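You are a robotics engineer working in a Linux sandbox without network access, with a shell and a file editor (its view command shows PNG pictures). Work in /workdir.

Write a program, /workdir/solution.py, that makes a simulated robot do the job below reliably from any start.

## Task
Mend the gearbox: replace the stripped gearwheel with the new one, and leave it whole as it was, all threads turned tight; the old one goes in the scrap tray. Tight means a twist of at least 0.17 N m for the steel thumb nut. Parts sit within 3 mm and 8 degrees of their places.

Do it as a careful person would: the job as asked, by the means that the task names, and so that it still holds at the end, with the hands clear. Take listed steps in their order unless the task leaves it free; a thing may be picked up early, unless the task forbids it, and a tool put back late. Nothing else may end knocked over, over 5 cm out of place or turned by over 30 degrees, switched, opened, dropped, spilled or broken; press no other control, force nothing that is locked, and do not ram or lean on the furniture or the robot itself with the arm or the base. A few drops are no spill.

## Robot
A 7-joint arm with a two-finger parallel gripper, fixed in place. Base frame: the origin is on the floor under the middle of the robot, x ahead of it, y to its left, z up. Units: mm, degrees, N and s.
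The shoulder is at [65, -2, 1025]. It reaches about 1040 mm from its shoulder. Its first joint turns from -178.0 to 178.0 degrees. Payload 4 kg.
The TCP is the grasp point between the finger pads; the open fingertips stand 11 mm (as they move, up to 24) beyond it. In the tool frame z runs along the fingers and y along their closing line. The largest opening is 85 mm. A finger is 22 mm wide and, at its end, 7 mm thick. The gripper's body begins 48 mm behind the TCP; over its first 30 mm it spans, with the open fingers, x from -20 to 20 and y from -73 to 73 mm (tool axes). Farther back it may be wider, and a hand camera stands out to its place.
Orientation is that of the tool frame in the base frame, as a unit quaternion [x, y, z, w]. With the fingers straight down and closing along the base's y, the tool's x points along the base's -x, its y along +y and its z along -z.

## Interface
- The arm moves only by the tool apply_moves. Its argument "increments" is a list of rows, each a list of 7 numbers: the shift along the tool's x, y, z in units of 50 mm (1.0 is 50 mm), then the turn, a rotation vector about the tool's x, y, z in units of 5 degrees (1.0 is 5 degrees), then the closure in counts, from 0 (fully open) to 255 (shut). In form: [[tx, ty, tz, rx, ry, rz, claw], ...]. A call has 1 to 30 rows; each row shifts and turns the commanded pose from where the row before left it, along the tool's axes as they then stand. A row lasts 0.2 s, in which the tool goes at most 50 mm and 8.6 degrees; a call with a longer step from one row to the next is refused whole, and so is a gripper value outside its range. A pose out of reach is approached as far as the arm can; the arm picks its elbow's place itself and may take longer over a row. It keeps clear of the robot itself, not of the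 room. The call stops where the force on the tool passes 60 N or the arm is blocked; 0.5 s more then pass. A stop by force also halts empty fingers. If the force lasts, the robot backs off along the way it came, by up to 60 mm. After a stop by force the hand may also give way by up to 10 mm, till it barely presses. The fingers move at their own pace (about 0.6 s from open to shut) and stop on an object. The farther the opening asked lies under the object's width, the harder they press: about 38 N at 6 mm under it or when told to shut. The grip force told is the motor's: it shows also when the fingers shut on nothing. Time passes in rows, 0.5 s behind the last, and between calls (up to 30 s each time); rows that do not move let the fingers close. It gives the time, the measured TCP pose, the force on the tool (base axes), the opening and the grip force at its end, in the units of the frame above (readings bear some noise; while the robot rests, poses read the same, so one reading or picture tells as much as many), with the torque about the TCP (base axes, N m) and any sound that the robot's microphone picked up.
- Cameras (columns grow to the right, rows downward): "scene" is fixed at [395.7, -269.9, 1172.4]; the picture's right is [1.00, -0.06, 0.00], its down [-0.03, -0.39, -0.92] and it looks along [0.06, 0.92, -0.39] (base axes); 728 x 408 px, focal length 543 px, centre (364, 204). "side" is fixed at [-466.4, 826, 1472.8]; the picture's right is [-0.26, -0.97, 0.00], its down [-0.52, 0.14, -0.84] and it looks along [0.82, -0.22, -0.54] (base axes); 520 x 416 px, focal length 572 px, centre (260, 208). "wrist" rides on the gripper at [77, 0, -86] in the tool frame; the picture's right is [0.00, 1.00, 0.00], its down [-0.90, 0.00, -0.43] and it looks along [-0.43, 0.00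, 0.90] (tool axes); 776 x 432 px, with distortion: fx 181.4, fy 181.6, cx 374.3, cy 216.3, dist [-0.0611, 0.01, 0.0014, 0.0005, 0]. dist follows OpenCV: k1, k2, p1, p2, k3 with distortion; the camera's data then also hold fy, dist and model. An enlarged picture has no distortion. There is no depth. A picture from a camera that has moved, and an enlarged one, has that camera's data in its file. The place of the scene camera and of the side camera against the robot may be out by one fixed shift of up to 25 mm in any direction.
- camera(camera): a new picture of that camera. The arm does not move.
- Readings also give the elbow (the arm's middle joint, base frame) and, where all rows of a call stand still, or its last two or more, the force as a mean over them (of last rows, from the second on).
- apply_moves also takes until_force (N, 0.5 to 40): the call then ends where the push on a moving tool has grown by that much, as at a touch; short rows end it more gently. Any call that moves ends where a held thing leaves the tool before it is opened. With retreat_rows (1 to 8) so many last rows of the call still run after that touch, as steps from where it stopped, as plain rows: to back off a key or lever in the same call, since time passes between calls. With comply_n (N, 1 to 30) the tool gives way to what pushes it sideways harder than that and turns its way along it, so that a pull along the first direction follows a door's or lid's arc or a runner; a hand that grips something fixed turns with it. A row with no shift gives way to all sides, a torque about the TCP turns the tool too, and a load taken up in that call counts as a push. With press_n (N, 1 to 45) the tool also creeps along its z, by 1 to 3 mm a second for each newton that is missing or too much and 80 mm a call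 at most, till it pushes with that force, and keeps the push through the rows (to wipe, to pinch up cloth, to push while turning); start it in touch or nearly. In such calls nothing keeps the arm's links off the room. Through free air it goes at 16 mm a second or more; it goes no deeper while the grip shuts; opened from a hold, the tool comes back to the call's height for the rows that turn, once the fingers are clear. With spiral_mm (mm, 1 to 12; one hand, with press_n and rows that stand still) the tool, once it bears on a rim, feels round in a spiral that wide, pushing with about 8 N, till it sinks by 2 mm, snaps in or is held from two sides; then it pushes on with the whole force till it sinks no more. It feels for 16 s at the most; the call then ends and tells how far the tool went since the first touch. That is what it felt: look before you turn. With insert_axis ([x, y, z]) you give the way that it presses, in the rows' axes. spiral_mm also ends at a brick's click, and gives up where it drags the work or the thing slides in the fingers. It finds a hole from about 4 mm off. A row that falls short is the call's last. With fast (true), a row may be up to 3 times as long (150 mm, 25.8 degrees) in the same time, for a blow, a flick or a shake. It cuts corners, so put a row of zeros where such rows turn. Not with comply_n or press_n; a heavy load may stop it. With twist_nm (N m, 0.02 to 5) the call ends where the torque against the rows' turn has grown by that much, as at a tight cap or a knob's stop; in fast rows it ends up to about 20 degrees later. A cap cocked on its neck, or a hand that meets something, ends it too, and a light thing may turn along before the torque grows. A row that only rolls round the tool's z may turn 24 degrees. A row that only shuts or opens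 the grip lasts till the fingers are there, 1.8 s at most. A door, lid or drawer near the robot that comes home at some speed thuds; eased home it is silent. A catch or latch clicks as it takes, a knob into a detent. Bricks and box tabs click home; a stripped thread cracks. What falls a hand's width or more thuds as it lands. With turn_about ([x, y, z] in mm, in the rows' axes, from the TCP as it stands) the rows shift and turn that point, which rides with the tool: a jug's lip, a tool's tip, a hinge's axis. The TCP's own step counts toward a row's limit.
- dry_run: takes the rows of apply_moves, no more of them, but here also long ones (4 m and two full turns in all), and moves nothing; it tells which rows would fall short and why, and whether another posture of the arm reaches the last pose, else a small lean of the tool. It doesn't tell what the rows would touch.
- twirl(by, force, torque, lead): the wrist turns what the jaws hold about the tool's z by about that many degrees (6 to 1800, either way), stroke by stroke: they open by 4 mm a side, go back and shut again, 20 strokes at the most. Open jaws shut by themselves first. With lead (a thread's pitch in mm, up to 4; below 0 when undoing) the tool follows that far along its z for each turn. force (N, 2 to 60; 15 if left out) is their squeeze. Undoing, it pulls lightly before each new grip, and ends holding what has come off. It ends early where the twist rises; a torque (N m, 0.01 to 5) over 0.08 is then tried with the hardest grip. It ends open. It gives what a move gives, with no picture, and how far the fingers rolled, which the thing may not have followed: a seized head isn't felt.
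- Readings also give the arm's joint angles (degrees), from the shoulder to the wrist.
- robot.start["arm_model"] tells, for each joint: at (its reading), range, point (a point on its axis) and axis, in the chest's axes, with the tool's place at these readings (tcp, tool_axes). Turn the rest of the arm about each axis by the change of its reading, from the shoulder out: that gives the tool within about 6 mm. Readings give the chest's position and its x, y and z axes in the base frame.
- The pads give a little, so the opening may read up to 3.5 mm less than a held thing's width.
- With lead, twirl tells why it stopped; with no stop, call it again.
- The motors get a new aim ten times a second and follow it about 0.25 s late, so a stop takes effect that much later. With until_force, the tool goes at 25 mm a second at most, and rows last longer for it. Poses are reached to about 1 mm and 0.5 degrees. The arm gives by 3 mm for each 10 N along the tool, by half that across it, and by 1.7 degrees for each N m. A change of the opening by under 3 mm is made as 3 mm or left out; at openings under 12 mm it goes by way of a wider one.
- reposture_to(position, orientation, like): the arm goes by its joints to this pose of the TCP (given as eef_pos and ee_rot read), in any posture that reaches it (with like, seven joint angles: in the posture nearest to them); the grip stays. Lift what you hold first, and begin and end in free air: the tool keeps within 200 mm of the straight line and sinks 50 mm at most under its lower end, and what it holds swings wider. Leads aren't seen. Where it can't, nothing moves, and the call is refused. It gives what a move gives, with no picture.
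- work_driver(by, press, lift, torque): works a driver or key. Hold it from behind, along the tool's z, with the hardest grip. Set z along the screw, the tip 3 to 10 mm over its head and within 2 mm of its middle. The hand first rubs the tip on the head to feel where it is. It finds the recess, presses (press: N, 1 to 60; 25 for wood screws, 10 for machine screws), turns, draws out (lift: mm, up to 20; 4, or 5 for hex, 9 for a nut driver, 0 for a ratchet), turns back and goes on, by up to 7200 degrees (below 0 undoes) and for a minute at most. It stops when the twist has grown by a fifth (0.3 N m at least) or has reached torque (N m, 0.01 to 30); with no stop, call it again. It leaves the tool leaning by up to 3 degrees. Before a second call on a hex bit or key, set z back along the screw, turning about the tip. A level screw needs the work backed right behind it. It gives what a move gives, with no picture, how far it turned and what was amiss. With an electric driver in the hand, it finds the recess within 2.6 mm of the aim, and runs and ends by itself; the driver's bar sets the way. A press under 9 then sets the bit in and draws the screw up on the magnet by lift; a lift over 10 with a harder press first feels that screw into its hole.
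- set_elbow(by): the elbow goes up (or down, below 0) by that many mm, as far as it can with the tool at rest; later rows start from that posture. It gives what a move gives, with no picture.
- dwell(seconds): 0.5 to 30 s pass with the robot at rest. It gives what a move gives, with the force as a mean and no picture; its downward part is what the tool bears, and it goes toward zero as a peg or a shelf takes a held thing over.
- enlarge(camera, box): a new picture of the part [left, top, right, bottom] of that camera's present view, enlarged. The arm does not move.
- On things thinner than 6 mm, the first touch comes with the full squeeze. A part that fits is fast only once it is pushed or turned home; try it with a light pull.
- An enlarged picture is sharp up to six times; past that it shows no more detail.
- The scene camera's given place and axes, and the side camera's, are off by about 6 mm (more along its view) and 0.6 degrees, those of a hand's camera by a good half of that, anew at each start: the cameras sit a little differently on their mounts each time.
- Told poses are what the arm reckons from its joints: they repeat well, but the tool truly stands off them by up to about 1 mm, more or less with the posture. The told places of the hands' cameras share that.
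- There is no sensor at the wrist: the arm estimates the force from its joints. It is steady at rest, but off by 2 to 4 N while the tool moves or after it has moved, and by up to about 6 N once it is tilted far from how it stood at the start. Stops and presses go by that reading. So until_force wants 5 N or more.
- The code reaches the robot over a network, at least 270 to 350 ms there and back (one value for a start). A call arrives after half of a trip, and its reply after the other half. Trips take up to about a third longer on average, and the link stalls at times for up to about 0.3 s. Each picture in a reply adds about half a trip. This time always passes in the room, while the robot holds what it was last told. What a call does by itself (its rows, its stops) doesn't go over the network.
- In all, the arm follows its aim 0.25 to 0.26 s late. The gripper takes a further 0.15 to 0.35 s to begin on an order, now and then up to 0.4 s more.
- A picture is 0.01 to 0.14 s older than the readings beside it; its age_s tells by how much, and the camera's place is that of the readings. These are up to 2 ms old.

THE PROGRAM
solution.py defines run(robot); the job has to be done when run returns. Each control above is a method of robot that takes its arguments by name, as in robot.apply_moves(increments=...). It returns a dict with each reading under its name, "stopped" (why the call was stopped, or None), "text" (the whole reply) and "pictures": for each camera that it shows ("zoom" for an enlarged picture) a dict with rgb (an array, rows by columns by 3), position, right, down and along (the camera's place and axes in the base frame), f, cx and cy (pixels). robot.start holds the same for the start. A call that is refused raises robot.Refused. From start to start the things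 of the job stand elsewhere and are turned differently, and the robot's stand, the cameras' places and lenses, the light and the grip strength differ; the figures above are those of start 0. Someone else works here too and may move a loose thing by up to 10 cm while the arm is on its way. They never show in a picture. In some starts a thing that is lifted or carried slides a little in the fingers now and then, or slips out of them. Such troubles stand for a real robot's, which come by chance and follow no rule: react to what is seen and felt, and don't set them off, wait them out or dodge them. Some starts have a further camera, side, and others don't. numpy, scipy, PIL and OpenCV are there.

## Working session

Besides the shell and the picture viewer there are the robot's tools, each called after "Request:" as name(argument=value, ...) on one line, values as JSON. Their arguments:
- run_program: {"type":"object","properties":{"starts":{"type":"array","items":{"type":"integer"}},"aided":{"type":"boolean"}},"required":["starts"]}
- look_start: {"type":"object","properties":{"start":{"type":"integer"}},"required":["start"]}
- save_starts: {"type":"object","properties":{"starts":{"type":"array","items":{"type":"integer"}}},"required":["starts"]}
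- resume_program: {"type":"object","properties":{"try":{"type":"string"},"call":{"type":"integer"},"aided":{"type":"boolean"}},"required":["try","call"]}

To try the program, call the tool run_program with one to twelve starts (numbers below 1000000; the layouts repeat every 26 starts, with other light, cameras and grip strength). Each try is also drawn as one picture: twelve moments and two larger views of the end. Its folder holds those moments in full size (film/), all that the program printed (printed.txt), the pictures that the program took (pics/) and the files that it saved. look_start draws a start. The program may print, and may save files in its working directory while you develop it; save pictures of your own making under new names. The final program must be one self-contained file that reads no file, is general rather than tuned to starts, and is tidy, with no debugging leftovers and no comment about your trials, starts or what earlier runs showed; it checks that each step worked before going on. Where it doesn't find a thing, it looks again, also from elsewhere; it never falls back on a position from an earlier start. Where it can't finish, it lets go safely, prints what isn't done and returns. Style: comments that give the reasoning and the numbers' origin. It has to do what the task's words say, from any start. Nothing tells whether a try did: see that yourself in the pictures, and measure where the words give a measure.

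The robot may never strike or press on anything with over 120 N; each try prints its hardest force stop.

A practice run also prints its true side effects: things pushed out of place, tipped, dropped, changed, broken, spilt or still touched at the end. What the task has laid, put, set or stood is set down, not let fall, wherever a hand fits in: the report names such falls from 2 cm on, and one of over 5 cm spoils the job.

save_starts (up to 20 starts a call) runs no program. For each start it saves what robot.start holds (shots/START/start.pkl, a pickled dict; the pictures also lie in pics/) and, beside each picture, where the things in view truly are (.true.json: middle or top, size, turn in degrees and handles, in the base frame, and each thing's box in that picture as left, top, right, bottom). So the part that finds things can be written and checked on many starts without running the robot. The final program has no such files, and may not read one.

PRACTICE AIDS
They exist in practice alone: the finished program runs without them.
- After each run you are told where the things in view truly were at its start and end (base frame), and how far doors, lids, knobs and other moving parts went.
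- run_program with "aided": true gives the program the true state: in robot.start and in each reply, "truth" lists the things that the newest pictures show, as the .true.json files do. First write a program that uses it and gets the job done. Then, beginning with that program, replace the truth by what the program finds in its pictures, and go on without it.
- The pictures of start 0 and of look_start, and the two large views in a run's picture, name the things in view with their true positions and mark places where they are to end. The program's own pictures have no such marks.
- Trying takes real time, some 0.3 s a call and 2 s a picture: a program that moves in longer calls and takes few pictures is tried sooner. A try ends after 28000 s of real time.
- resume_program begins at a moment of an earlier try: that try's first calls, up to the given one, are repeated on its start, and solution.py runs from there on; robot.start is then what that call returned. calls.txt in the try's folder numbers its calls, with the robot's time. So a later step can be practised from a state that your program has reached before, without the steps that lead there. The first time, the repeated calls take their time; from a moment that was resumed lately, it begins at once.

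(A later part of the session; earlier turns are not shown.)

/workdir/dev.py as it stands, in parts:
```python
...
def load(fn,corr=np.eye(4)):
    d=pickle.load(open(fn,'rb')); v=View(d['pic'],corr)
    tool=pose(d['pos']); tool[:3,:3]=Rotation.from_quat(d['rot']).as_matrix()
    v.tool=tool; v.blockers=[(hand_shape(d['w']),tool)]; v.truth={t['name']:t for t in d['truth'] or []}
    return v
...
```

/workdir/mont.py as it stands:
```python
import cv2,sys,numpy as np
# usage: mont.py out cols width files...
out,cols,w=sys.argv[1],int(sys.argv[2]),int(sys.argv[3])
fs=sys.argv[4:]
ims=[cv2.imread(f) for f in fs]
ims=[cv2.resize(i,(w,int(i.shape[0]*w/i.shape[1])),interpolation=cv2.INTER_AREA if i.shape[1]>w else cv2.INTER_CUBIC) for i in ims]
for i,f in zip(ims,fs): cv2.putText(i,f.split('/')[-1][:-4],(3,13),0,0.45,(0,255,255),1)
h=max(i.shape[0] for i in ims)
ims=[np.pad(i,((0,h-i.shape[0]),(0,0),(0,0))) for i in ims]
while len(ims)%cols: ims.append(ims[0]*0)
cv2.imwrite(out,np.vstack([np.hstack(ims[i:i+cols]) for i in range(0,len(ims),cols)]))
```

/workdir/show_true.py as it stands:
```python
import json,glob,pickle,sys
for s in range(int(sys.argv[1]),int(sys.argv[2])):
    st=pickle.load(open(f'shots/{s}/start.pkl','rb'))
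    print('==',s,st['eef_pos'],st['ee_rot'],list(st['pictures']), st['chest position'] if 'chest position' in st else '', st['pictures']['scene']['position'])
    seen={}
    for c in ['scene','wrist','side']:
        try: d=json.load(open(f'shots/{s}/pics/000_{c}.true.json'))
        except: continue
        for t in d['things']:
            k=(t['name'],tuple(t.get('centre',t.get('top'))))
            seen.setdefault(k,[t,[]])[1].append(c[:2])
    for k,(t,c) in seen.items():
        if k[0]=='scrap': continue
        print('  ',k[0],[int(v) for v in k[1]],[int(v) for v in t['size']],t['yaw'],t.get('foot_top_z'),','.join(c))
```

View /workdir/start0/pics/000_scene.png

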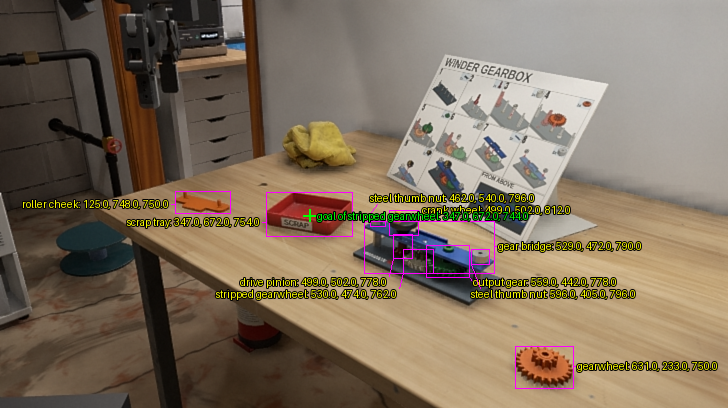

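```bash
cd /workdir && python3 mont.py pics/m.png 2 776 runs/009_start{0,19,15,22,9,5}/z01_overview.png && cat runs/009_start19/log.txt | cut -c1-260 | head -30; ls runs/008_start0 runs/009_start19; python3 show_true.py 0 26
```

```text
go t 4.1 rt 3 j7 -6.3 [ 472.08  345.08 1000.  ] -135 err [ 0.42  0.52 -0.3 ] [-0.09  0.21 -0.23] F [0.6, -0.4, 0.2] T [0.03, -0.07, -0.06] w 85.1 0.0 
go t 7.8 rt 6 j7 78.6 [556.93 429.93 870.  ] -45 err [-0.83  0.27  0.  ] [-0.02  0.26  0.23] F [-1.5, 0.0, 0.7] T [0.12, -0.34, 0.03] w 85.1 0.1 
go t 10.6 rt 9 j7 13.3 [556.93 429.93 870.  ] -135 err [-0.93 -0.33  0.1 ] [-0.04  0.11 -0.08] F [-0.5, -0.5, -0.3] T [0.24, -0.03, 0.01] w 85.1 0.0 
go t 13.6 rt 12 j7 -66.0 [556.93 429.93 870.  ] -225 err [-0.53 -0.23  0.  ] [ 0.    0.   -0.03] F [1.2, -1.2, -0.6] T [0.21, 0.02, 0.21] w 85.1 0.0 
go t 16.5 rt 15 j7 -137.5 [556.93 429.93 870.  ] -300 err [-0.93 -0.03  0.5 ] [-0.2  -0.11  0.16] F [-0.7, -0.5, 0.7] T [0.29, -0.23, 0.05] w 85.1 0.1 
go t 22.3 rt 20 j7 17.1 [460.06 432.05 880.  ] -135 err [-0.46 -0.65  0.6 ] [ 0.04 -0.11  0.18] F [-0.4, 0.7, -0.9] T [0.06, -0.09, 0.05] w 85.1 0.1 
go t 24.6 rt 22 j7 29.7 [559.05 333.06 880.  ] -135 err [-0.15 -0.06  0.6 ] [ 0.04 -0.11  0.03] F [0.5, -1.3, -0.3] T [0.55, 0.17, 0.03] w 85.1 0.0 
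go t 26.6 rt 24 j7 24.6 [509.55 382.55 860.  ] -135 err [-0.75  0.05  0.7 ] [-0.06 -0.15  0.18] F [0.1, 0.0, 0.2] T [0.17, -0.1, 0.03] w 85.1 0.0 
go t 29.1 rt 26 j7 28.2 [493.29 366.29 780.  ] -135 err [-0.69 -0.19  0.8 ] [0.06 0.15 0.18] F [-1.3, -0.2, -0.2] T [0.33, -0.33, -0.01] w 25.3 0.1 
go t 33.0 rt 29 j7 29.4 [493.29 366.29 762.9 ] -135 err [-0.99  0.01  0.  ] [-0.09  0.21  0.18] F [0.1, 1.0, 0.7] T [0.03, 0.09, 0.16] w 25.3 0.1 stopped in row 15: the force on the tool changed by as much as was asked; the commanded pose now lies on the row's
go t 34.5 rt 31 j7 26.0 [493.29 366.29 860.  ] -135 err [-1.39  0.01  0.4 ] [-0.04  0.11  0.18] F [0.4, 0.6, -0.8] T [-0.07, -0.03, 0.04] w 25.3 0.0 
go t 36.7 rt 32 j7 41.0 [696.55 196.55 859.  ] -135 err [-0.15  0.65 -0.3 ] [0.12 0.3  0.28] F [-0.7, 0.5, 1.4] T [-0.06, -0.2, 0.08] w 25.3 0.0 
go t 38.0 rt 33 j7 42.5 [696.55 196.55 809.  ] -135 err [-0.05  0.45  0.1 ] [0.06 0.15 0.18] F [0.1, -0.3, 0.1] T [0.12, 0.08, -0.01] w 25.3 0.0 
go t 39.9 rt 36 j7 39.7 [696.55 196.55 900.  ] -135 err [ 0.35 -0.35  0.6 ] [-0.04  0.11  0.18] F [-0.8, 0.1, 1.0] T [-0.03, -0.24, -0.08] w 25.3 0.1 
go t 43.6 rt 38 j7 -1.2 [277.55 505.55 894.  ] -135 err [-1.45 -1.25  0.9 ] [-0.21 -0.09  0.18] F [-0.7, -1.6, 0.7] T [0.49, -0.23, -0.09] w 25.3 0.0 
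runs/008_start0:
calls.txt
film
film.png
log.txt
pics
printed.txt
solution.py
z01_tw.pkl
z01_tw.png
z02_stud.pkl
z02_stud.png
z03_brin.pkl
z03_brin.png
z04_brup.pkl
z04_brup.png
z05_open.pkl
z05_open.png
z06_spin.pkl
z06_spin.png
z07_gears.pkl
z07_gears.png
z08_outin.pkl
z08_outin.png
z09_old.pkl
z09_old.png
z10_oldin.pkl
z10_oldin.png
z11_empty.pkl
z11_empty.png
z12_empty.pkl
z12_empty.png
z13_new.pkl
z13_new.png

runs/009_start19:
calls.txt
film
film.png
log.txt
pics
printed.txt
solution.py
z01_overview.pkl
z01_overview.png
z02_cal.pkl
z02_cal.png
z03_cal.pkl
z03_cal.png
z04_cal.pkl
z04_cal.png
z05_cal.pkl
z05_cal.png
z06_cal.pkl
z06_cal.png
z07_cal.pkl
z07_cal.png
z08_cal.pkl
z08_cal.png
z09_new.pkl
z09_new.png
z10_tray.pkl
z10_tray.png
== 0 [177.0, 423.9, 1030.0] [-0.001, 1.0, 0.0, 0.0] ['scene', 'wrist', 'side'] [-0.1, -0.0, 1024.7] [ 395.7 -269.9 1172.4]
   drive pinion [499, 502, 778] [29, 28, 52] -45.0 [752.0, 804.0] sc,wr,si
   gearwheel [631, 233, 750] [64, 64, 21] -46.0 [740.0, 761.0] sc,wr,si
   output gear [559, 442, 778] [64, 64, 32] -45.0 [762.0, 794.0] sc,wr,si
   gear bridge [529, 472, 790] [216, 38, 12] -45.0 [784.0, 796.0] sc,wr,si
   crank wheel [499, 502, 812] [46, 46, 41] -45.0 [792.0, 833.0] sc,wr,si
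   steel thumb nut [462, 540, 796] [24, 24, 14] -45.0 [789.0, 803.0] sc,wr,si
   steel thumb nut [596, 405, 796] [24, 24, 14] -45.0 [789.0, 803.0] sc,wr,si
   stripped gearwheel [530, 474, 762] [64, 60, 21] -45.0 [752.0, 773.0] sc,wr,si
   scrap tray [347, 672, 754] [130, 110, 28] -24.0 [740.0, 768.0] sc,wr,si
   roller cheek [125, 748, 750] [124, 49, 20] -32.0 [740.0, 760.0] sc,wr,si
== 1 [453.2, 197.8, 991.7] [-0.001, 1.0, 0.0, 0.001] ['scene', 'wrist', 'side'] [0.2, 0.2, 1024.8] [-571.4  854.1 1233. ]
   drive pinion [428, 502, 778] [29, 28, 52] -45.0 [752.0, 804.0] sc,wr,si
   gearwheel [542, 208, 750] [64, 64, 21] 142.0 [740.0, 761.0] sc,wr,si
   output gear [488, 442, 778] [64, 64, 32] -45.0 [762.0, 794.0] sc,wr,si
   gear bridge [458, 472, 790] [216, 38, 12] -45.0 [784.0, 796.0] sc,wr,si
   crank wheel [428, 502, 812] [46, 46, 41] -45.0 [792.0, 833.0] sc,wr,si
   steel thumb nut [391, 540, 796] [24, 24, 14] -45.0 [789.0, 803.0] sc,wr,si
   steel thumb nut [525, 405, 796] [24, 24, 14] -45.0 [789.0, 803.0] sc,wr,si
   stripped gearwheel [460, 474, 762] [64, 60, 21] -45.0 [752.0, 773.0] sc,wr,si
   gearbox base [458, 472, 769] [220, 90, 58] -45.0 [740.0, 798.0] sc,wr,si
== 2 [56.8, 456.3, 1015.5] [0.0, 1.0, 0.0, 0.0] ['scene', 'wrist', 'side'] [0.0, 0.0, 1024.8] [-310.1  638.4 1159.9]
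   drive pinion [534, 467, 778] [29, 28, 52] -45.0 [752.0, 804.0] sc,wr,si
   gearwheel [677, 273, 750] [64, 64, 21] 40.0 [740.0, 761.0] sc,wr,si
   output gear [594, 407, 778] [64, 64, 32] -45.0 [762.0, 794.0] sc,wr,si
   gear bridge [564, 437, 790] [216, 38, 12] -45.0 [784.0, 796.0] sc,wr,si
   crank wheel [534, 467, 812] [46, 46, 41] -45.0 [792.0, 833.0] sc,wr,si
   steel thumb nut [497, 504, 796] [24, 24, 14] -45.0 [789.0, 803.0] sc,wr,si
   steel thumb nut [631, 370, 796] [24, 24, 14] -45.0 [789.0, 803.0] sc,wr,si
   stripped gearwheel [566, 439, 762] [64, 60, 21] -45.0 [752.0, 773.0] sc,wr,si
   roller cheek [161, 713, 750] [124, 49, 20] -32.0 [740.0, 760.0] sc,wr,si
== 3 [138.2, 438.7, 996.7] [0.0, 1.0, 0.0, 0.0] ['scene', 'wrist', 'side'] [-0.1, 0.1, 1024.8] [ 723.3 -181.6 1080.7]
   drive pinion [464, 538, 778] [29, 28, 52] -45.0 [752.0, 804.0] sc,wr,si
   gearwheel [581, 334, 750] [64, 64, 21] -145.0 [740.0, 761.0] sc,wr,si
   output gear [524, 478, 778] [64, 64, 32] -45.0 [762.0, 794.0] sc,wr,si
   gear bridge [494, 508, 790] [216, 38, 12] -45.0 [784.0, 796.0] sc,wr,si
   crank wheel [464, 538, 812] [46, 46, 41] -45.0 [792.0, 833.0] sc,wr,si
   steel thumb nut [426, 575, 796] [24, 24, 14] -45.0 [789.0, 803.0] sc,wr,si
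   steel thumb nut [561, 441, 796] [24, 24, 14] -45.0 [789.0, 803.0] sc,wr,si
   stripped gearwheel [495, 509, 762] [64, 60, 21] -45.0 [752.0, 773.0] sc,wr,si
   scrap tray [282, 659, 754] [130, 110, 28] -61.0 [740.0, 768.0] sc,wr,si
   roller cheek [90, 783, 750] [124, 49, 20] -32.0 [740.0, 760.0] sc,wr,si
   gearbox base [494, 508, 769] [220, 90, 58] -45.0 [740.0, 798.0] sc,wr,si
== 4 [451.4, 85.5, 1089.1] [-0.001, 1.0, 0.0, 0.0] ['scene', 'wrist', 'side'] [0.0, 0.1, 1024.7] [ 285.9 -350.9 1098.5]
   drive pinion [464, 467, 778] [29, 28, 52] -45.0 [752.0, 804.0] sc,wr,si
   gearwheel [681, 280, 750] [64, 64, 21] -21.0 [740.0, 761.0] sc,wr,si
   shaft spacer [494, 437, 778] [16, 16, 10] -45.0 [773.0, 783.0] sc,wr,si
   output gear [524, 407, 778] [64, 64, 32] -45.0 [762.0, 794.0] sc,wr,si
   gear bridge [494, 437, 790] [216, 38, 12] -45.0 [784.0, 796.0] sc,wr,si
   crank wheel [464, 467, 812] [46, 46, 41] -45.0 [792.0, 833.0] sc,wr,si
   steel thumb nut [426, 504, 796] [24, 24, 14] -45.0 [789.0, 803.0] sc,wr,si
   steel thumb nut [561, 370, 796] [24, 24, 14] -45.0 [789.0, 803.0] sc,wr,si
   stripped gearwheel [495, 439, 762] [64, 60, 21] -45.0 [752.0, 773.0] sc,wr,si
== 5 [417.7, 192.6, 1081.7] [0.001, 1.0, 0.0, 0.0] ['scene', 'wrist', 'side'] [0.1, 0.2, 1024.8] [-283.4  680.6 1036. ]
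   drive pinion [499, 432, 778] [29, 28, 52] -45.0 [752.0, 804.0] sc,wr,si
   gearwheel [528, 226, 750] [64, 64, 21] -155.0 [740.0, 761.0] sc,wr,si
   output gear [559, 372, 778] [64, 64, 32] -45.0 [762.0, 794.0] sc,wr,si
   gear bridge [529, 402, 790] [216, 38, 12] -45.0 [784.0, 796.0] sc,wr,si
   crank wheel [499, 432, 812] [46, 46, 41] -45.0 [792.0, 833.0] sc,wr,si
   steel thumb nut [462, 469, 796] [24, 24, 14] -45.0 [789.0, 803.0] sc,wr,si
   steel thumb nut [596, 334, 796] [24, 24, 14] -45.0 [789.0, 803.0] sc,wr,si
   stripped gearwheel [530, 403, 762] [64, 60, 21] -45.0 [752.0, 773.0] sc,wr,si
   gearbox base [529, 402, 769] [220, 90, 58] -45.0 [740.0, 798.0] sc,wr,si
== 6 [435.1, 233.1, 1089.4] [0.0, 1.0, -0.001, 0.0] ['scene', 'wrist', 'side'] [0.1, -0.1, 1024.7] [ 211.3 -261.6 1092. ]
   drive pinion [428, 502, 778] [29, 28, 52] -45.0 [752.0, 804.0] sc,wr,si
   gearwheel [534, 226, 750] [64, 64, 21] 43.0 [740.0, 761.0] sc,wr,si
   shaft spacer [458, 472, 778] [16, 16, 10] -45.0 [773.0, 783.0] sc,wr,si
   output gear [488, 442, 778] [64, 64, 32] -45.0 [762.0, 794.0] sc,wr,si
   gear bridge [458, 472, 790] [216, 38, 12] -45.0 [784.0, 796.0] sc,wr,si
   crank wheel [428, 502, 812] [46, 46, 41] -45.0 [792.0, 833.0] sc,wr,si
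   steel thumb nut [391, 540, 796] [24, 24, 14] -45.0 [789.0, 803.0] sc,wr,si
   steel thumb nut [525, 405, 796] [24, 24, 14] -45.0 [789.0, 803.0] sc,wr,si
   stripped gearwheel [460, 474, 762] [64, 60, 21] -45.0 [752.0, 773.0] sc,wr,si
   gearbox base [458, 472, 769] [220, 90, 58] -45.0 [740.0, 798.0] sc,wr,si
== 7 [458.0, 42.8, 1041.0] [0.0, 1.0, 0.0, 0.0] ['scene', 'wrist', 'side'] [-0.1, 0.2, 1024.8] [-315.   718.8 1037.5]
   drive pinion [499, 432, 778] [29, 28, 52] -45.0 [752.0, 804.0] sc,wr,si
   gearwheel [531, 228, 750] [64, 64, 21] -173.0 [740.0, 761.0] sc,wr,si
   output gear [559, 372, 778] [64, 64, 32] -45.0 [762.0, 794.0] sc,wr,si
   gear bridge [529, 402, 790] [216, 38, 12] -45.0 [784.0, 796.0] sc,wr,si
   crank wheel [499, 432, 812] [46, 46, 41] -45.0 [792.0, 833.0] sc,wr,si
   steel thumb nut [462, 469, 796] [24, 24, 14] -45.0 [789.0, 803.0] sc,wr,si
   steel thumb nut [596, 334, 796] [24, 24, 14] -45.0 [789.0, 803.0] sc,wr,si
   stripped gearwheel [530, 403, 762] [64, 60, 21] -45.0 [752.0, 773.0] sc,wr,si
== 8 [527.7, -67.5, 1013.1] [-0.001, 1.0, 0.0, 0.001] ['scene', 'wrist', 'side'] [-0.2, 0.1, 1024.9] [-297.3  503.4 1242.6]
   drive pinion [464, 396, 778] [29, 28, 52] -45.0 [752.0, 804.0] sc,wr,si
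   gearwheel [646, 127, 750] [64, 64, 21] -133.0 [740.0, 761.0] sc,wr,si
   output gear [524, 336, 778] [64, 64, 32] -45.0 [762.0, 794.0] sc,wr,si
   gear bridge [494, 366, 790] [216, 38, 12] -45.0 [784.0, 796.0] sc,wr,si
   crank wheel [464, 396, 812] [46, 46, 41] -45.0 [792.0, 833.0] sc,wr,si
   steel thumb nut [426, 433, 796] [24, 24, 14] -45.0 [789.0, 803.0] sc,wr,si
   steel thumb nut [561, 299, 796] [24, 24, 14] -45.0 [789.0, 803.0] sc,wr,si
   stripped gearwheel [495, 368, 762] [64, 60, 21] -45.0 [752.0, 773.0] sc,wr,si
== 9 [450.9, 89.6, 1089.0] [0.0, 1.0, 0.0, 0.0] ['scene', 'wrist', 'side'] [-0.2, 0.1, 1025.0] [-361.2  311.8 1090.1]
   drive pinion [428, 361, 778] [29, 28, 52] -45.0 [752.0, 804.0] sc,wr,si
   gearwheel [548, 158, 750] [64, 64, 21] 89.0 [740.0, 761.0] sc,wr,si
   output gear [488, 301, 778] [64, 64, 32] -45.0 [762.0, 794.0] sc,wr,si
   gear bridge [458, 331, 790] [216, 38, 12] -45.0 [784.0, 796.0] sc,wr,si
   crank wheel [428, 361, 812] [46, 46, 41] -45.0 [792.0, 833.0] sc,wr,si
   steel thumb nut [391, 398, 796] [24, 24, 14] -45.0 [789.0, 803.0] sc,wr,si
   steel thumb nut [525, 264, 796] [24, 24, 14] -45.0 [789.0, 803.0] sc,wr,si
   stripped gearwheel [460, 332, 762] [64, 60, 21] -45.0 [752.0, 773.0] sc,wr,si
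   gearbox base [458, 331, 769] [220, 90, 58] -45.0 [740.0, 798.0] sc,wr,si
== 10 [530.5, 6.9, 989.3] [0.0, 1.0, 0.0, 0.0] ['scene', 'wrist', 'side'] [-0.1, 0.0, 1024.9] [-668.4  545.3 1355.6]
   drive pinion [393, 396, 778] [29, 28, 52] -45.0 [752.0, 804.0] sc,wr,si
   gearwheel [535, 190, 750] [64, 64, 21] -127.0 [740.0, 761.0] sc,wr,si
   output gear [453, 336, 778] [64, 64, 32] -45.0 [762.0, 794.0] sc,wr,si
   gear bridge [423, 366, 790] [216, 38, 12] -45.0 [784.0, 796.0] sc,wr,si
   crank wheel [393, 396, 812] [46, 46, 41] -45.0 [792.0, 833.0] sc,wr,si
   steel thumb nut [356, 433, 796] [24, 24, 14] -45.0 [789.0, 803.0] sc,wr,si
   steel thumb nut [490, 299, 796] [24, 24, 14] -45.0 [789.0, 803.0] sc,wr,si
   stripped gearwheel [424, 368, 762] [64, 60, 21] -45.0 [752.0, 773.0] sc,wr,si
   gearbox base [423, 366, 769] [220, 90, 58] -45.0 [740.0, 798.0] sc,wr,si
== 11 [293.1, 353.8, 1053.6] [0.0, 1.0, 0.0, -0.001] ['scene', 'wrist', 'side'] [-0.1, -0.1, 1024.9] [-287.   437.8 1214.7]
   drive pinion [464, 396, 778] [29, 28, 52] -45.0 [752.0, 804.0] sc,wr,si
   gearwheel [718, 177, 750] [64, 64, 21] 58.0 [740.0, 761.0] sc,wr,si
   output gear [524, 336, 778] [64, 64, 32] -45.0 [762.0, 794.0] sc,wr,si
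   gear bridge [494, 366, 790] [216, 38, 12] -45.0 [784.0, 796.0] sc,wr,si
   crank wheel [464, 396, 812] [46, 46, 41] -45.0 [792.0, 833.0] sc,wr,si
   steel thumb nut [426, 433, 796] [24, 24, 14] -45.0 [789.0, 803.0] sc,wr,si
   steel thumb nut [561, 299, 796] [24, 24, 14] -45.0 [789.0, 803.0] sc,wr,si
   stripped gearwheel [495, 368, 762] [64, 60, 21] -45.0 [752.0, 773.0] sc,wr,si
   gearbox base [494, 366, 769] [220, 90, 58] -45.0 [740.0, 798.0] sc,wr,si
   scrap tray [308, 587, 754] [130, 110, 28] -64.0 [740.0, 768.0] sc,wr,si
== 12 [457.5, 43.9, 1080.1] [0.001, 1.0, -0.001, 0.0] ['scene', 'wrist', 'side'] [0.0, 0.0, 1024.7] [ 324.  -438.9 1064. ]
   drive pinion [393, 396, 778] [29, 28, 52] -45.0 [752.0, 804.0] sc,wr,si
   gearwheel [454, 148, 750] [64, 64, 21] -75.0 [740.0, 761.0] sc,wr,si
   shaft spacer [423, 366, 778] [16, 16, 10] -45.0 [773.0, 783.0] sc,wr,si
   output gear [453, 336, 778] [64, 64, 32] -45.0 [762.0, 794.0] sc,wr,si
   gear bridge [423, 366, 790] [216, 38, 12] -45.0 [784.0, 796.0] sc,wr,si
   crank wheel [393, 396, 812] [46, 46, 41] -45.0 [792.0, 833.0] sc,wr,si
   steel thumb nut [356, 433, 796] [24, 24, 14] -45.0 [789.0, 803.0] sc,wr,si
   steel thumb nut [490, 299, 796] [24, 24, 14] -45.0 [789.0, 803.0] sc,wr,si
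   stripped gearwheel [424, 368, 762] [64, 60, 21] -45.0 [752.0, 773.0] sc,wr,si
== 13 [255.5, 358.7, 1007.4] [0.0, 1.0, 0.0, 0.0] ['scene', 'wrist', 'side'] [-0.1, -0.1, 1024.7] [ 442.4 -510.1 1170.1]
   drive pinion [499, 361, 778] [29, 28, 52] -45.0 [752.0, 804.0] sc,wr,si
   gearwheel [719, 53, 750] [64, 64, 21] 135.0 [740.0, 761.0] sc,wr,si
   output gear [559, 301, 778] [64, 64, 32] -45.0 [762.0, 794.0] sc,wr,si
   gear bridge [529, 331, 790] [216, 38, 12] -45.0 [784.0, 796.0] sc,wr,si
   crank wheel [499, 361, 812] [46, 46, 41] -45.0 [792.0, 833.0] sc,wr,si
   steel thumb nut [462, 398, 796] [24, 24, 14] -45.0 [789.0, 803.0] sc,wr,si
   steel thumb nut [596, 264, 796] [24, 24, 14] -45.0 [789.0, 803.0] sc,wr,si
   stripped gearwheel [530, 332, 762] [64, 60, 21] -45.0 [752.0, 773.0] sc,wr,si
   scrap tray [287, 498, 754] [130, 110, 28] -29.0 [740.0, 768.0] sc,wr,si
   gearbox base [529, 331, 769] [220, 90, 58] -45.0 [740.0, 798.0] sc,wr,si
   roller cheek [125, 607, 750] [124, 49, 20] -32.0 [740.0, 760.0] sc,wr,si
== 14 [242.1, 391.1, 1076.7] [0.0, 1.0, 0.0, 0.0] ['scene', 'wrist', 'side'] [0.1, 0.1, 1024.8] [-560.5  822.5 1366.1]
   drive pinion [464, 467, 778] [29, 28, 52] -45.0 [752.0, 804.0] sc,wr,si
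   gearwheel [613, 240, 750] [64, 64, 21] -73.0 [740.0, 761.0] sc,wr,si
   output gear [524, 407, 778] [64, 64, 32] -45.0 [762.0, 794.0] sc,wr,si
   gear bridge [494, 437, 790] [216, 38, 12] -45.0 [784.0, 796.0] sc,wr,si
   crank wheel [464, 467, 812] [46, 46, 41] -45.0 [792.0, 833.0] sc,wr,si
   steel thumb nut [426, 504, 796] [24, 24, 14] -45.0 [789.0, 803.0] sc,wr,si
   steel thumb nut [561, 370, 796] [24, 24, 14] -45.0 [789.0, 803.0] sc,wr,si
   stripped gearwheel [495, 439, 762] [64, 60, 21] -45.0 [752.0, 773.0] sc,wr,si
   scrap tray [276, 633, 754] [130, 110, 28] -35.0 [740.0, 768.0] sc,wr,si
   gearbox base [494, 437, 769] [220, 90, 58] -45.0 [740.0, 798.0] sc,wr,si
== 15 [64.1, 370.5, 1079.7] [0.0, 1.0, -0.001, -0.001] ['scene', 'wrist', 'side'] [-0.1, 0.1, 1024.7] [ 406.1 -297.1 1032.6]
   drive pinion [428, 573, 778] [29, 28, 52] -45.0 [752.0, 804.0] sc,wr,si
   gearwheel [626, 370, 750] [64, 64, 21] 140.0 [740.0, 761.0] sc,wr,si
   shaft spacer [458, 543, 778] [16, 16, 10] -45.0 [773.0, 783.0] sc,wr,si
   output gear [488, 513, 778] [64, 64, 32] -45.0 [762.0, 794.0] sc,wr,si
   gear bridge [458, 543, 790] [216, 38, 12] -45.0 [784.0, 796.0] sc,wr,si
   crank wheel [428, 573, 812] [46, 46, 41] -45.0 [792.0, 833.0] sc,wr,si
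   steel thumb nut [391, 610, 796] [24, 24, 14] -45.0 [789.0, 803.0] sc,wr,si
   steel thumb nut [525, 476, 796] [24, 24, 14] -45.0 [789.0, 803.0] sc,wr,si
   stripped gearwheel [460, 545, 762] [64, 60, 21] -45.0 [752.0, 773.0] sc,wr,si
== 16 [278.8, 365.8, 1073.4] [0.0, 1.0, 0.0, 0.0] ['scene', 'wrist', 'side'] [0.0, 0.2, 1025.0] [-675.5  418.6 1147.8]
   drive pinion [428, 502, 778] [29, 28, 52] -45.0 [752.0, 804.0] sc,wr,si
   gearwheel [549, 279, 750] [64, 64, 21] 98.0 [740.0, 761.0] sc,wr,si
   output gear [488, 442, 778] [64, 64, 32] -45.0 [762.0, 794.0] sc,wr,si
   gear bridge [458, 472, 790] [216, 38, 12] -45.0 [784.0, 796.0] sc,wr,si
   crank wheel [428, 502, 812] [46, 46, 41] -45.0 [792.0, 833.0] sc,wr,si
   steel thumb nut [391, 540, 796] [24, 24, 14] -45.0 [789.0, 803.0] sc,wr,si
   steel thumb nut [525, 405, 796] [24, 24, 14] -45.0 [789.0, 803.0] sc,wr,si
   stripped gearwheel [460, 474, 762] [64, 60, 21] -45.0 [752.0, 773.0] sc,wr,si
   gearbox base [458, 472, 769] [220, 90, 58] -45.0 [740.0, 798.0] sc,wr,si
   scrap tray [290, 637, 754] [130, 110, 28] -55.0 [740.0, 768.0] sc,wr,si
== 17 [-16.3, 375.6, 1088.3] [0.001, 1.0, 0.0, 0.0] ['scene', 'wrist', 'side'] [-0.0, 0.1, 1024.8] [-438.1  578.5 1131.9]
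   drive pinion [428, 502, 778] [29, 28, 52] -45.0 [752.0, 804.0] sc,wr,si
   gearwheel [552, 223, 750] [64, 64, 21] -36.0 [740.0, 761.0] sc,wr,si
   output gear [488, 442, 778] [64, 64, 32] -45.0 [762.0, 794.0] sc,wr,si
   gear bridge [458, 472, 790] [216, 38, 12] -45.0 [784.0, 796.0] sc,wr,si
   crank wheel [428, 502, 812] [46, 46, 41] -45.0 [792.0, 833.0] sc,wr,si
   steel thumb nut [391, 540, 796] [24, 24, 14] -45.0 [789.0, 803.0] sc,wr,si
   steel thumb nut [525, 405, 796] [24, 24, 14] -45.0 [789.0, 803.0] sc,wr,si
   stripped gearwheel [460, 474, 762] [64, 60, 21] -45.0 [752.0, 773.0] sc,wr,si
== 18 [20.8, 445.7, 1046.6] [0.0, 1.0, -0.001, 0.0] ['scene', 'wrist', 'side'] [0.1, 0.0, 1024.7] [ 472.4 -404.2 1182.1]
   drive pinion [428, 432, 778] [29, 28, 52] -45.0 [752.0, 804.0] sc,wr,si
   gearwheel [640, 230, 750] [64, 64, 21] 7.0 [740.0, 761.0] sc,wr,si
   output gear [488, 372, 778] [64, 64, 32] -45.0 [762.0, 794.0] sc,wr,si
   gear bridge [458, 402, 790] [216, 38, 12] -45.0 [784.0, 796.0] sc,wr,si
   crank wheel [428, 432, 812] [46, 46, 41] -45.0 [792.0, 833.0] sc,wr,si
   steel thumb nut [391, 469, 796] [24, 24, 14] -45.0 [789.0, 803.0] sc,wr,si
   steel thumb nut [525, 334, 796] [24, 24, 14] -45.0 [789.0, 803.0] sc,wr,si
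   stripped gearwheel [460, 403, 762] [64, 60, 21] -45.0 [752.0, 773.0] sc,wr,si
   roller cheek [55, 677, 750] [124, 49, 20] -32.0 [740.0, 760.0] sc,wr,si
   scrap tray [256, 508, 754] [130, 110, 28] -31.0 [740.0, 768.0] sc,wr,si
== 19 [449.9, 96.4, 1088.7] [0.001, 1.0, 0.002, 0.0] ['scene', 'wrist', 'side'] [0.1, 0.2, 1024.7] [ -88.4  971.7 1105.6]
   drive pinion [534, 467, 778] [29, 28, 52] -45.0 [752.0, 804.0] sc,wr,si
   gearwheel [751, 251, 750] [64, 64, 21] 87.0 [740.0, 761.0] sc,wr,si
   output gear [594, 407, 778] [64, 64, 32] -45.0 [762.0, 794.0] sc,wr,si
   gear bridge [564, 437, 790] [216, 38, 12] -45.0 [784.0, 796.0] sc,wr,si
   crank wheel [534, 467, 812] [46, 46, 41] -45.0 [792.0, 833.0] sc,wr,si
   steel thumb nut [497, 504, 796] [24, 24, 14] -45.0 [789.0, 803.0] sc,wr,si
   steel thumb nut [631, 370, 796] [24, 24, 14] -45.0 [789.0, 803.0] sc,wr,si
   stripped gearwheel [566, 439, 762] [64, 60, 21] -45.0 [752.0, 773.0] sc,wr,si
== 20 [112.1, 446.3, 996.9] [0.0, 1.0, 0.001, 0.0] ['scene', 'wrist', 'side'] [0.1, 0.1, 1024.9] [ 548.4 -286.6 1167.9]
   drive pinion [357, 432, 778] [29, 28, 52] -45.0 [752.0, 804.0] sc,wr,si
   gearwheel [488, 229, 750] [64, 64, 21] 14.0 [740.0, 761.0] sc,wr,si
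   output gear [418, 372, 778] [64, 64, 32] -45.0 [762.0, 794.0] sc,wr,si
   gear bridge [387, 402, 790] [216, 38, 12] -45.0 [784.0, 796.0] sc,wr,si
   crank wheel [357, 432, 812] [46, 46, 41] -45.0 [792.0, 833.0] sc,wr,si
   steel thumb nut [320, 469, 796] [24, 24, 14] -45.0 [789.0, 803.0] sc,wr,si
   steel thumb nut [455, 334, 796] [24, 24, 14] -45.0 [789.0, 803.0] sc,wr,si
   stripped gearwheel [389, 403, 762] [64, 60, 21] -45.0 [752.0, 773.0] sc,wr,si
   scrap tray [214, 540, 754] [130, 110, 28] -66.0 [740.0, 768.0] sc,wr,si
   roller cheek [-16, 677, 750] [124, 49, 20] -32.0 [740.0, 760.0] sc,wr,si
   gearbox base [387, 402, 769] [220, 90, 58] -45.0 [740.0, 798.0] sc,wr,si
== 21 [204.0, 418.9, 1070.8] [0.001, 1.0, -0.001, 0.0] ['scene', 'wrist', 'side'] [-0.1, -0.1, 1024.8] [-220.   521.4 1126.1]
   drive pinion [499, 502, 778] [29, 28, 52] -45.0 [752.0, 804.0] sc,wr,si
   gearwheel [622, 259, 750] [64, 64, 21] 143.0 [740.0, 761.0] sc,wr,si
   output gear [559, 442, 778] [64, 64, 32] -45.0 [762.0, 794.0] sc,wr,si
   gear bridge [529, 472, 790] [216, 38, 12] -45.0 [784.0, 796.0] sc,wr,si
   crank wheel [499, 502, 812] [46, 46, 41] -45.0 [792.0, 833.0] sc,wr,si
   steel thumb nut [462, 540, 796] [24, 24, 14] -45.0 [789.0, 803.0] sc,wr,si
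   steel thumb nut [596, 405, 796] [24, 24, 14] -45.0 [789.0, 803.0] sc,wr,si
   stripped gearwheel [530, 474, 762] [64, 60, 21] -45.0 [752.0, 773.0] sc,wr,si
   scrap tray [395, 610, 754] [130, 110, 28] -123.0 [740.0, 768.0] sc,wr,si
== 22 [182.9, 434.6, 1055.0] [0.0, 1.0, -0.001, 0.0] ['scene', 'wrist', 'side'] [0.0, -0.1, 1024.8] [ 389.1 -394.5 1090.2]
   drive pinion [357, 502, 778] [29, 28, 52] -45.0 [752.0, 804.0] sc,wr,si
   gearwheel [634, 256, 750] [64, 64, 21] 158.0 [740.0, 761.0] sc,wr,si
   output gear [418, 442, 778] [64, 64, 32] -45.0 [762.0, 794.0] sc,wr,si
   gear bridge [387, 472, 790] [216, 38, 12] -45.0 [784.0, 796.0] sc,wr,si
   crank wheel [357, 502, 812] [46, 46, 41] -45.0 [792.0, 833.0] sc,wr,si
   steel thumb nut [320, 540, 796] [24, 24, 14] -45.0 [789.0, 803.0] sc,wr,si
   steel thumb nut [455, 405, 796] [24, 24, 14] -45.0 [789.0, 803.0] sc,wr,si
   stripped gearwheel [389, 474, 762] [64, 60, 21] -45.0 [752.0, 773.0] sc,wr,si
   scrap tray [141, 611, 754] [130, 110, 28] -20.0 [740.0, 768.0] sc,wr,si
   gearbox base [387, 472, 769] [220, 90, 58] -45.0 [740.0, 798.0] sc,wr,si
== 23 [255.4, 382.4, 1084.6] [0.0, 1.0, 0.0, 0.0] ['scene', 'wrist', 'side'] [0.1, -0.0, 1024.7] [-299.   572.5 1087.6]
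   drive pinion [464, 467, 778] [29, 28, 52] -45.0 [752.0, 804.0] sc,wr,si
   gearwheel [689, 212, 750] [64, 64, 21] -117.0 [740.0, 761.0] sc,wr,si
   output gear [524, 407, 778] [64, 64, 32] -45.0 [762.0, 794.0] sc,wr,si
   gear bridge [494, 437, 790] [216, 38, 12] -45.0 [784.0, 796.0] sc,wr,si
   crank wheel [464, 467, 812] [46, 46, 41] -45.0 [792.0, 833.0] sc,wr,si
   steel thumb nut [426, 504, 796] [24, 24, 14] -45.0 [789.0, 803.0] sc,wr,si
   steel thumb nut [561, 370, 796] [24, 24, 14] -45.0 [789.0, 803.0] sc,wr,si
   stripped gearwheel [495, 439, 762] [64, 60, 21] -45.0 [752.0, 773.0] sc,wr,si
   scrap tray [274, 554, 754] [130, 110, 28] -43.0 [740.0, 768.0] sc,wr,si
   gearbox base [494, 437, 769] [220, 90, 58] -45.0 [740.0, 798.0] sc,wr,si
== 24 [251.3, 440.1, 1002.3] [-0.001, 1.0, 0.0, 0.0] ['scene', 'wrist', 'side'] [0.0, 0.2, 1024.8] [ 667.4 -378.7 1056.6]
   drive pinion [464, 396, 778] [29, 28, 52] -45.0 [752.0, 804.0] sc,wr,si
   gearwheel [594, 190, 750] [64, 64, 21] 5.0 [740.0, 761.0] sc,wr,si
   output gear [524, 336, 778] [64, 64, 32] -45.0 [762.0, 794.0] sc,wr,si
   gear bridge [494, 366, 790] [216, 38, 12] -45.0 [784.0, 796.0] sc,wr,si
   crank wheel [464, 396, 812] [46, 46, 41] -45.0 [792.0, 833.0] sc,wr,si
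   steel thumb nut [426, 433, 796] [24, 24, 14] -45.0 [789.0, 803.0] sc,wr,si
   steel thumb nut [561, 299, 796] [24, 24, 14] -45.0 [789.0, 803.0] sc,wr,si
   stripped gearwheel [495, 368, 762] [64, 60, 21] -45.0 [752.0, 773.0] sc,wr,si
   scrap tray [284, 473, 754] [130, 110, 28] -46.0 [740.0, 768.0] sc,wr,si
   gearbox base [494, 366, 769] [220, 90, 58] -45.0 [740.0, 798.0] sc,wr,si
   roller cheek [90, 642, 750] [124, 49, 20] -32.0 [740.0, 760.0] sc,wr,si
== 25 [148.2, 435.1, 1053.1] [0.0, 1.0, 0.0, 0.001] ['scene', 'wrist', 'side'] [-0.1, 0.0, 1024.8] [ 530.3 -623.1 1280.6]
   drive pinion [428, 432, 778] [29, 28, 52] -45.0 [752.0, 804.0] sc,wr,si
   gearwheel [599, 282, 750] [64, 64, 21] 145.0 [740.0, 761.0] sc,wr,si
   output gear [488, 372, 778] [64, 64, 32] -45.0 [762.0, 794.0] sc,wr,si
   gear bridge [458, 402, 790] [216, 38, 12] -45.0 [784.0, 796.0] sc,wr,si
   crank wheel [428, 432, 812] [46, 46, 41] -45.0 [792.0, 833.0] sc,wr,si
   steel thumb nut [391, 469, 796] [24, 24, 14] -45.0 [789.0, 803.0] sc,wr,si
   steel thumb nut [525, 334, 796] [24, 24, 14] -45.0 [789.0, 803.0] sc,wr,si
   stripped gearwheel [460, 403, 762] [64, 60, 21] -45.0 [752.0, 773.0] sc,wr,si
   scrap tray [245, 579, 754] [130, 110, 28] -26.0 [740.0, 768.0] sc,wr,si
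   roller cheek [55, 677, 750] [124, 49, 20] -32.0 [740.0, 760.0] sc,wr,si
   gearbox base [458, 402, 769] [220, 90, 58] -45.0 [740.0, 798.0] sc,wr,si
```

View /workdir/pics/m.png

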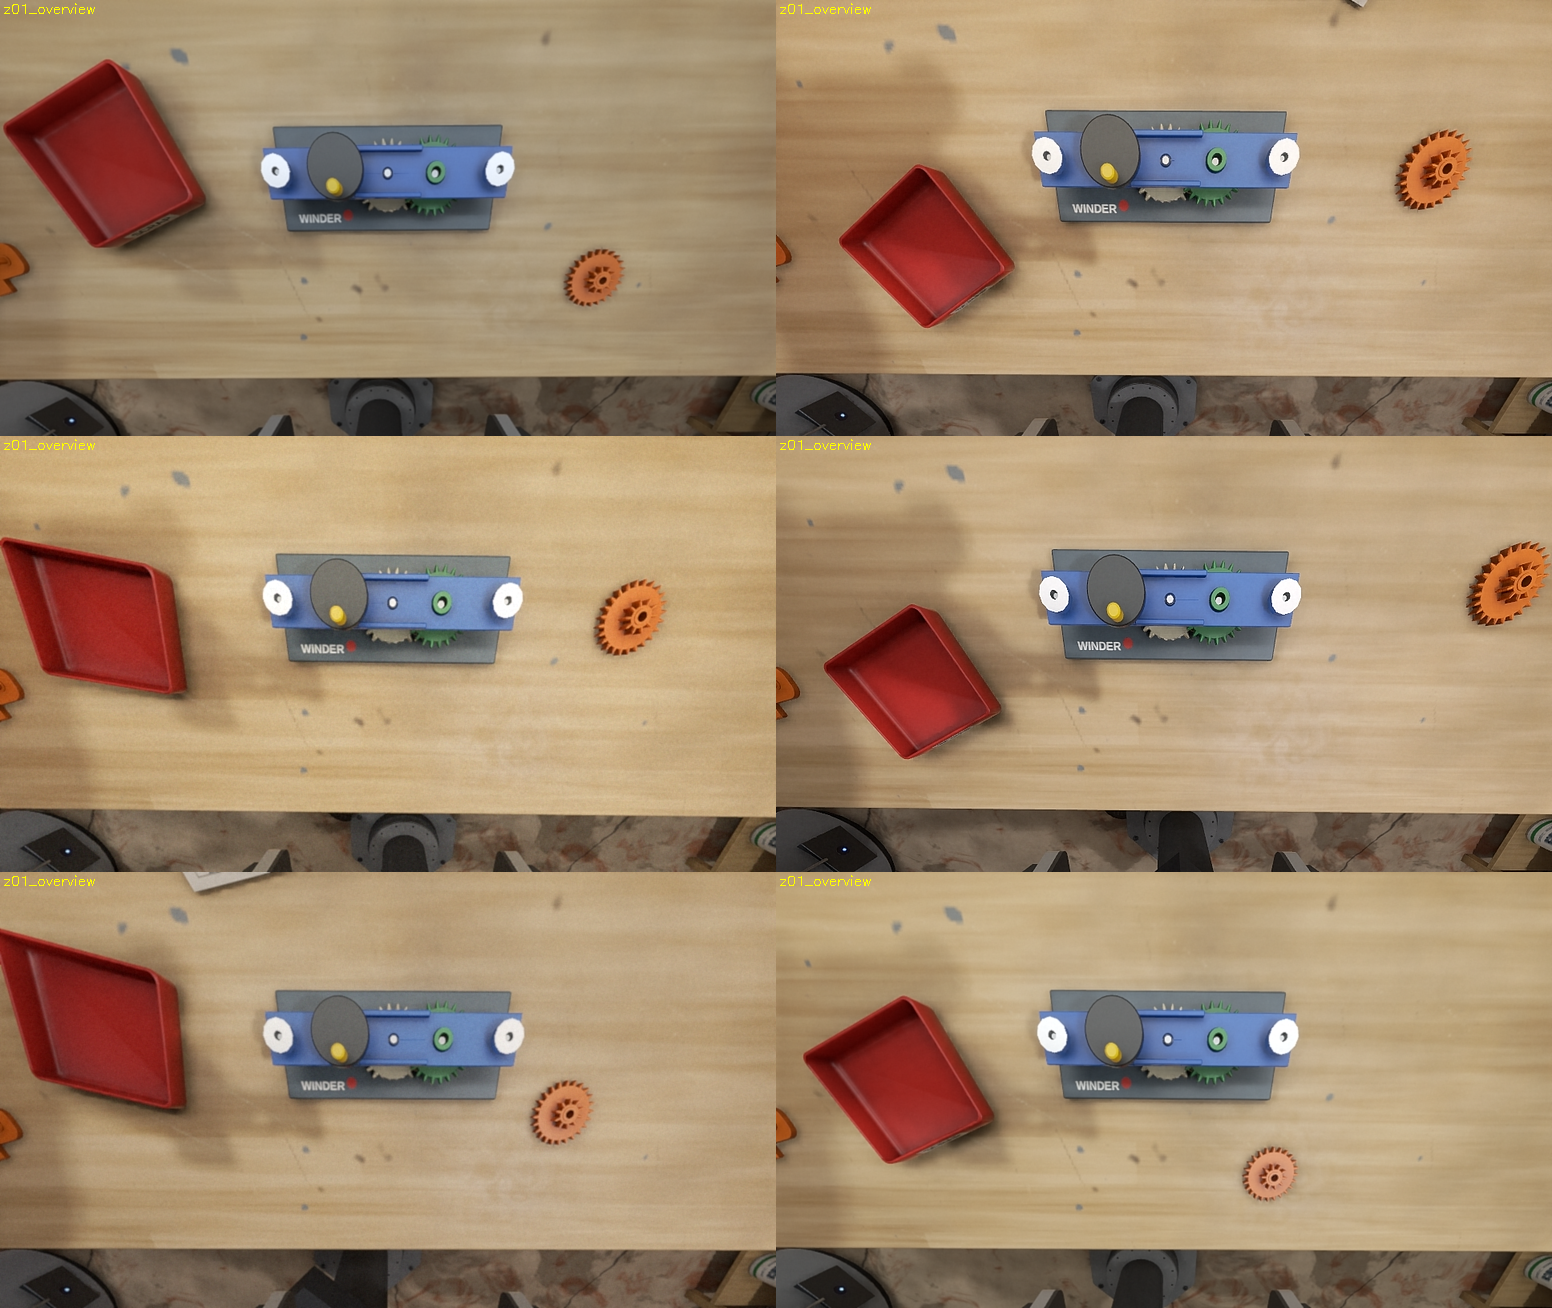

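```bash
cd /workdir && python3 mont.py pics/m.png 3 600 runs/008_start0/z*.png runs/007_start0/z*.png | tail -1; ls runs/007_start0 runs/006_start0; python3 - <<'E'
import pickle
d=pickle.load(open('/workdir/shots/0/start.pkl','rb'))
print(d.keys()); print(d['text']); print(d['arm_model'])
E
```

```text
runs/006_start0:
calls.txt
film
film.png
log.txt
pics
printed.txt
solution.py
z01_top.pkl
z01_top.png
z02_crank.pkl
z02_crank.png
z03_crankin.pkl
z03_crankin.png
z04_crankup.pkl
z04_crankup.png
z05_pinion.pkl
z05_pinion.png
z06_nut.pkl
z06_nut.png
z07_nutin.pkl
z07_nutin.png
z08_tw.pkl
z08_tw.png
z09_tw.pkl
z09_tw.png
z10_tw.pkl
z10_tw.png

runs/007_start0:
calls.txt
film
film.png
log.txt
pics
printed.txt
solution.py
z01_tw.pkl
z01_tw.png
z02_nutup.pkl
z02_nutup.png
z03_nutin.pkl
z03_nutin.png
z04_tw.pkl
z04_tw.png
z05_stud.pkl
z05_stud.png
z06_brin.pkl
z06_brin.png
z07_brup.pkl
z07_brup.png
dict_keys(['stopped', 'text', 't', 'eef_pos', 'ee_rot', 'contact_force', 'ft_torque', 'gripper_width', 'gripper_force', 'joint angles', 'elbow', 'chest position', 'chest axes', 'pictures', 'arm_model'])
t: 0.0
eef_pos: [177.0, 423.9, 1030.0]
ee_rot: [-0.001, 1.0, 0.0, 0.0]
contact_force: [0.0, -0.1, -0.1]
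ft_torque: [0.01, -0.03, -0.01]
gripper_width: 85.3
gripper_force: 0.0
joint angles: [72.8, 19.0, -2.2, 86.3, 0.7, 74.7, 105.0]
elbow: [106.0, 129.1, 1422.8]
chest position: [-0.1, -0.0, 1024.7]
chest axes: [[1.0, 0.0, 0.0], [0.0, 1.0, 0.0], [0.0, 0.0, 1.0]]
{'at': [72.84, 19.03, -2.2, 86.31, 0.75, 74.68, 104.97], 'range': [[-175.0, 175.0], [-126.0, 126.0], [-175.0, 175.0], [2.0, 145.0], [-175.0, 175.0], [-117.0, 117.0], [-175.0, 175.0]], 'point': [[60.0, 0.0, -128.4], [65.1, -1.6, 0.0], [91.5, 62.1, 198.9], [105.5, 129.3, 397.8], [151.0, 325.2, 342.8], [177.1, 424.0, 314.8], [176.9, 424.0, 147.4]], 'axis': [[0.0, 0.0, 1.0], [-0.9555, 0.295, 0.0], [-0.0962, -0.3116, -0.9453], [-0.9655, 0.2601, 0.0125], [-0.2477, -0.9321, 0.2644], [-0.9665, 0.2568, -0.0001], [-0.0001, 0.0002, 1.0]], 'slides': [False, False, False, False, False, False, False], 'tcp': [176.9, 424.0, 5.3], 'tool_axes': [[-1.0, -0.0015, -0.0001], [-0.0015, 1.0, -0.0002], [0.0001, -0.0002, -1.0]]}
```

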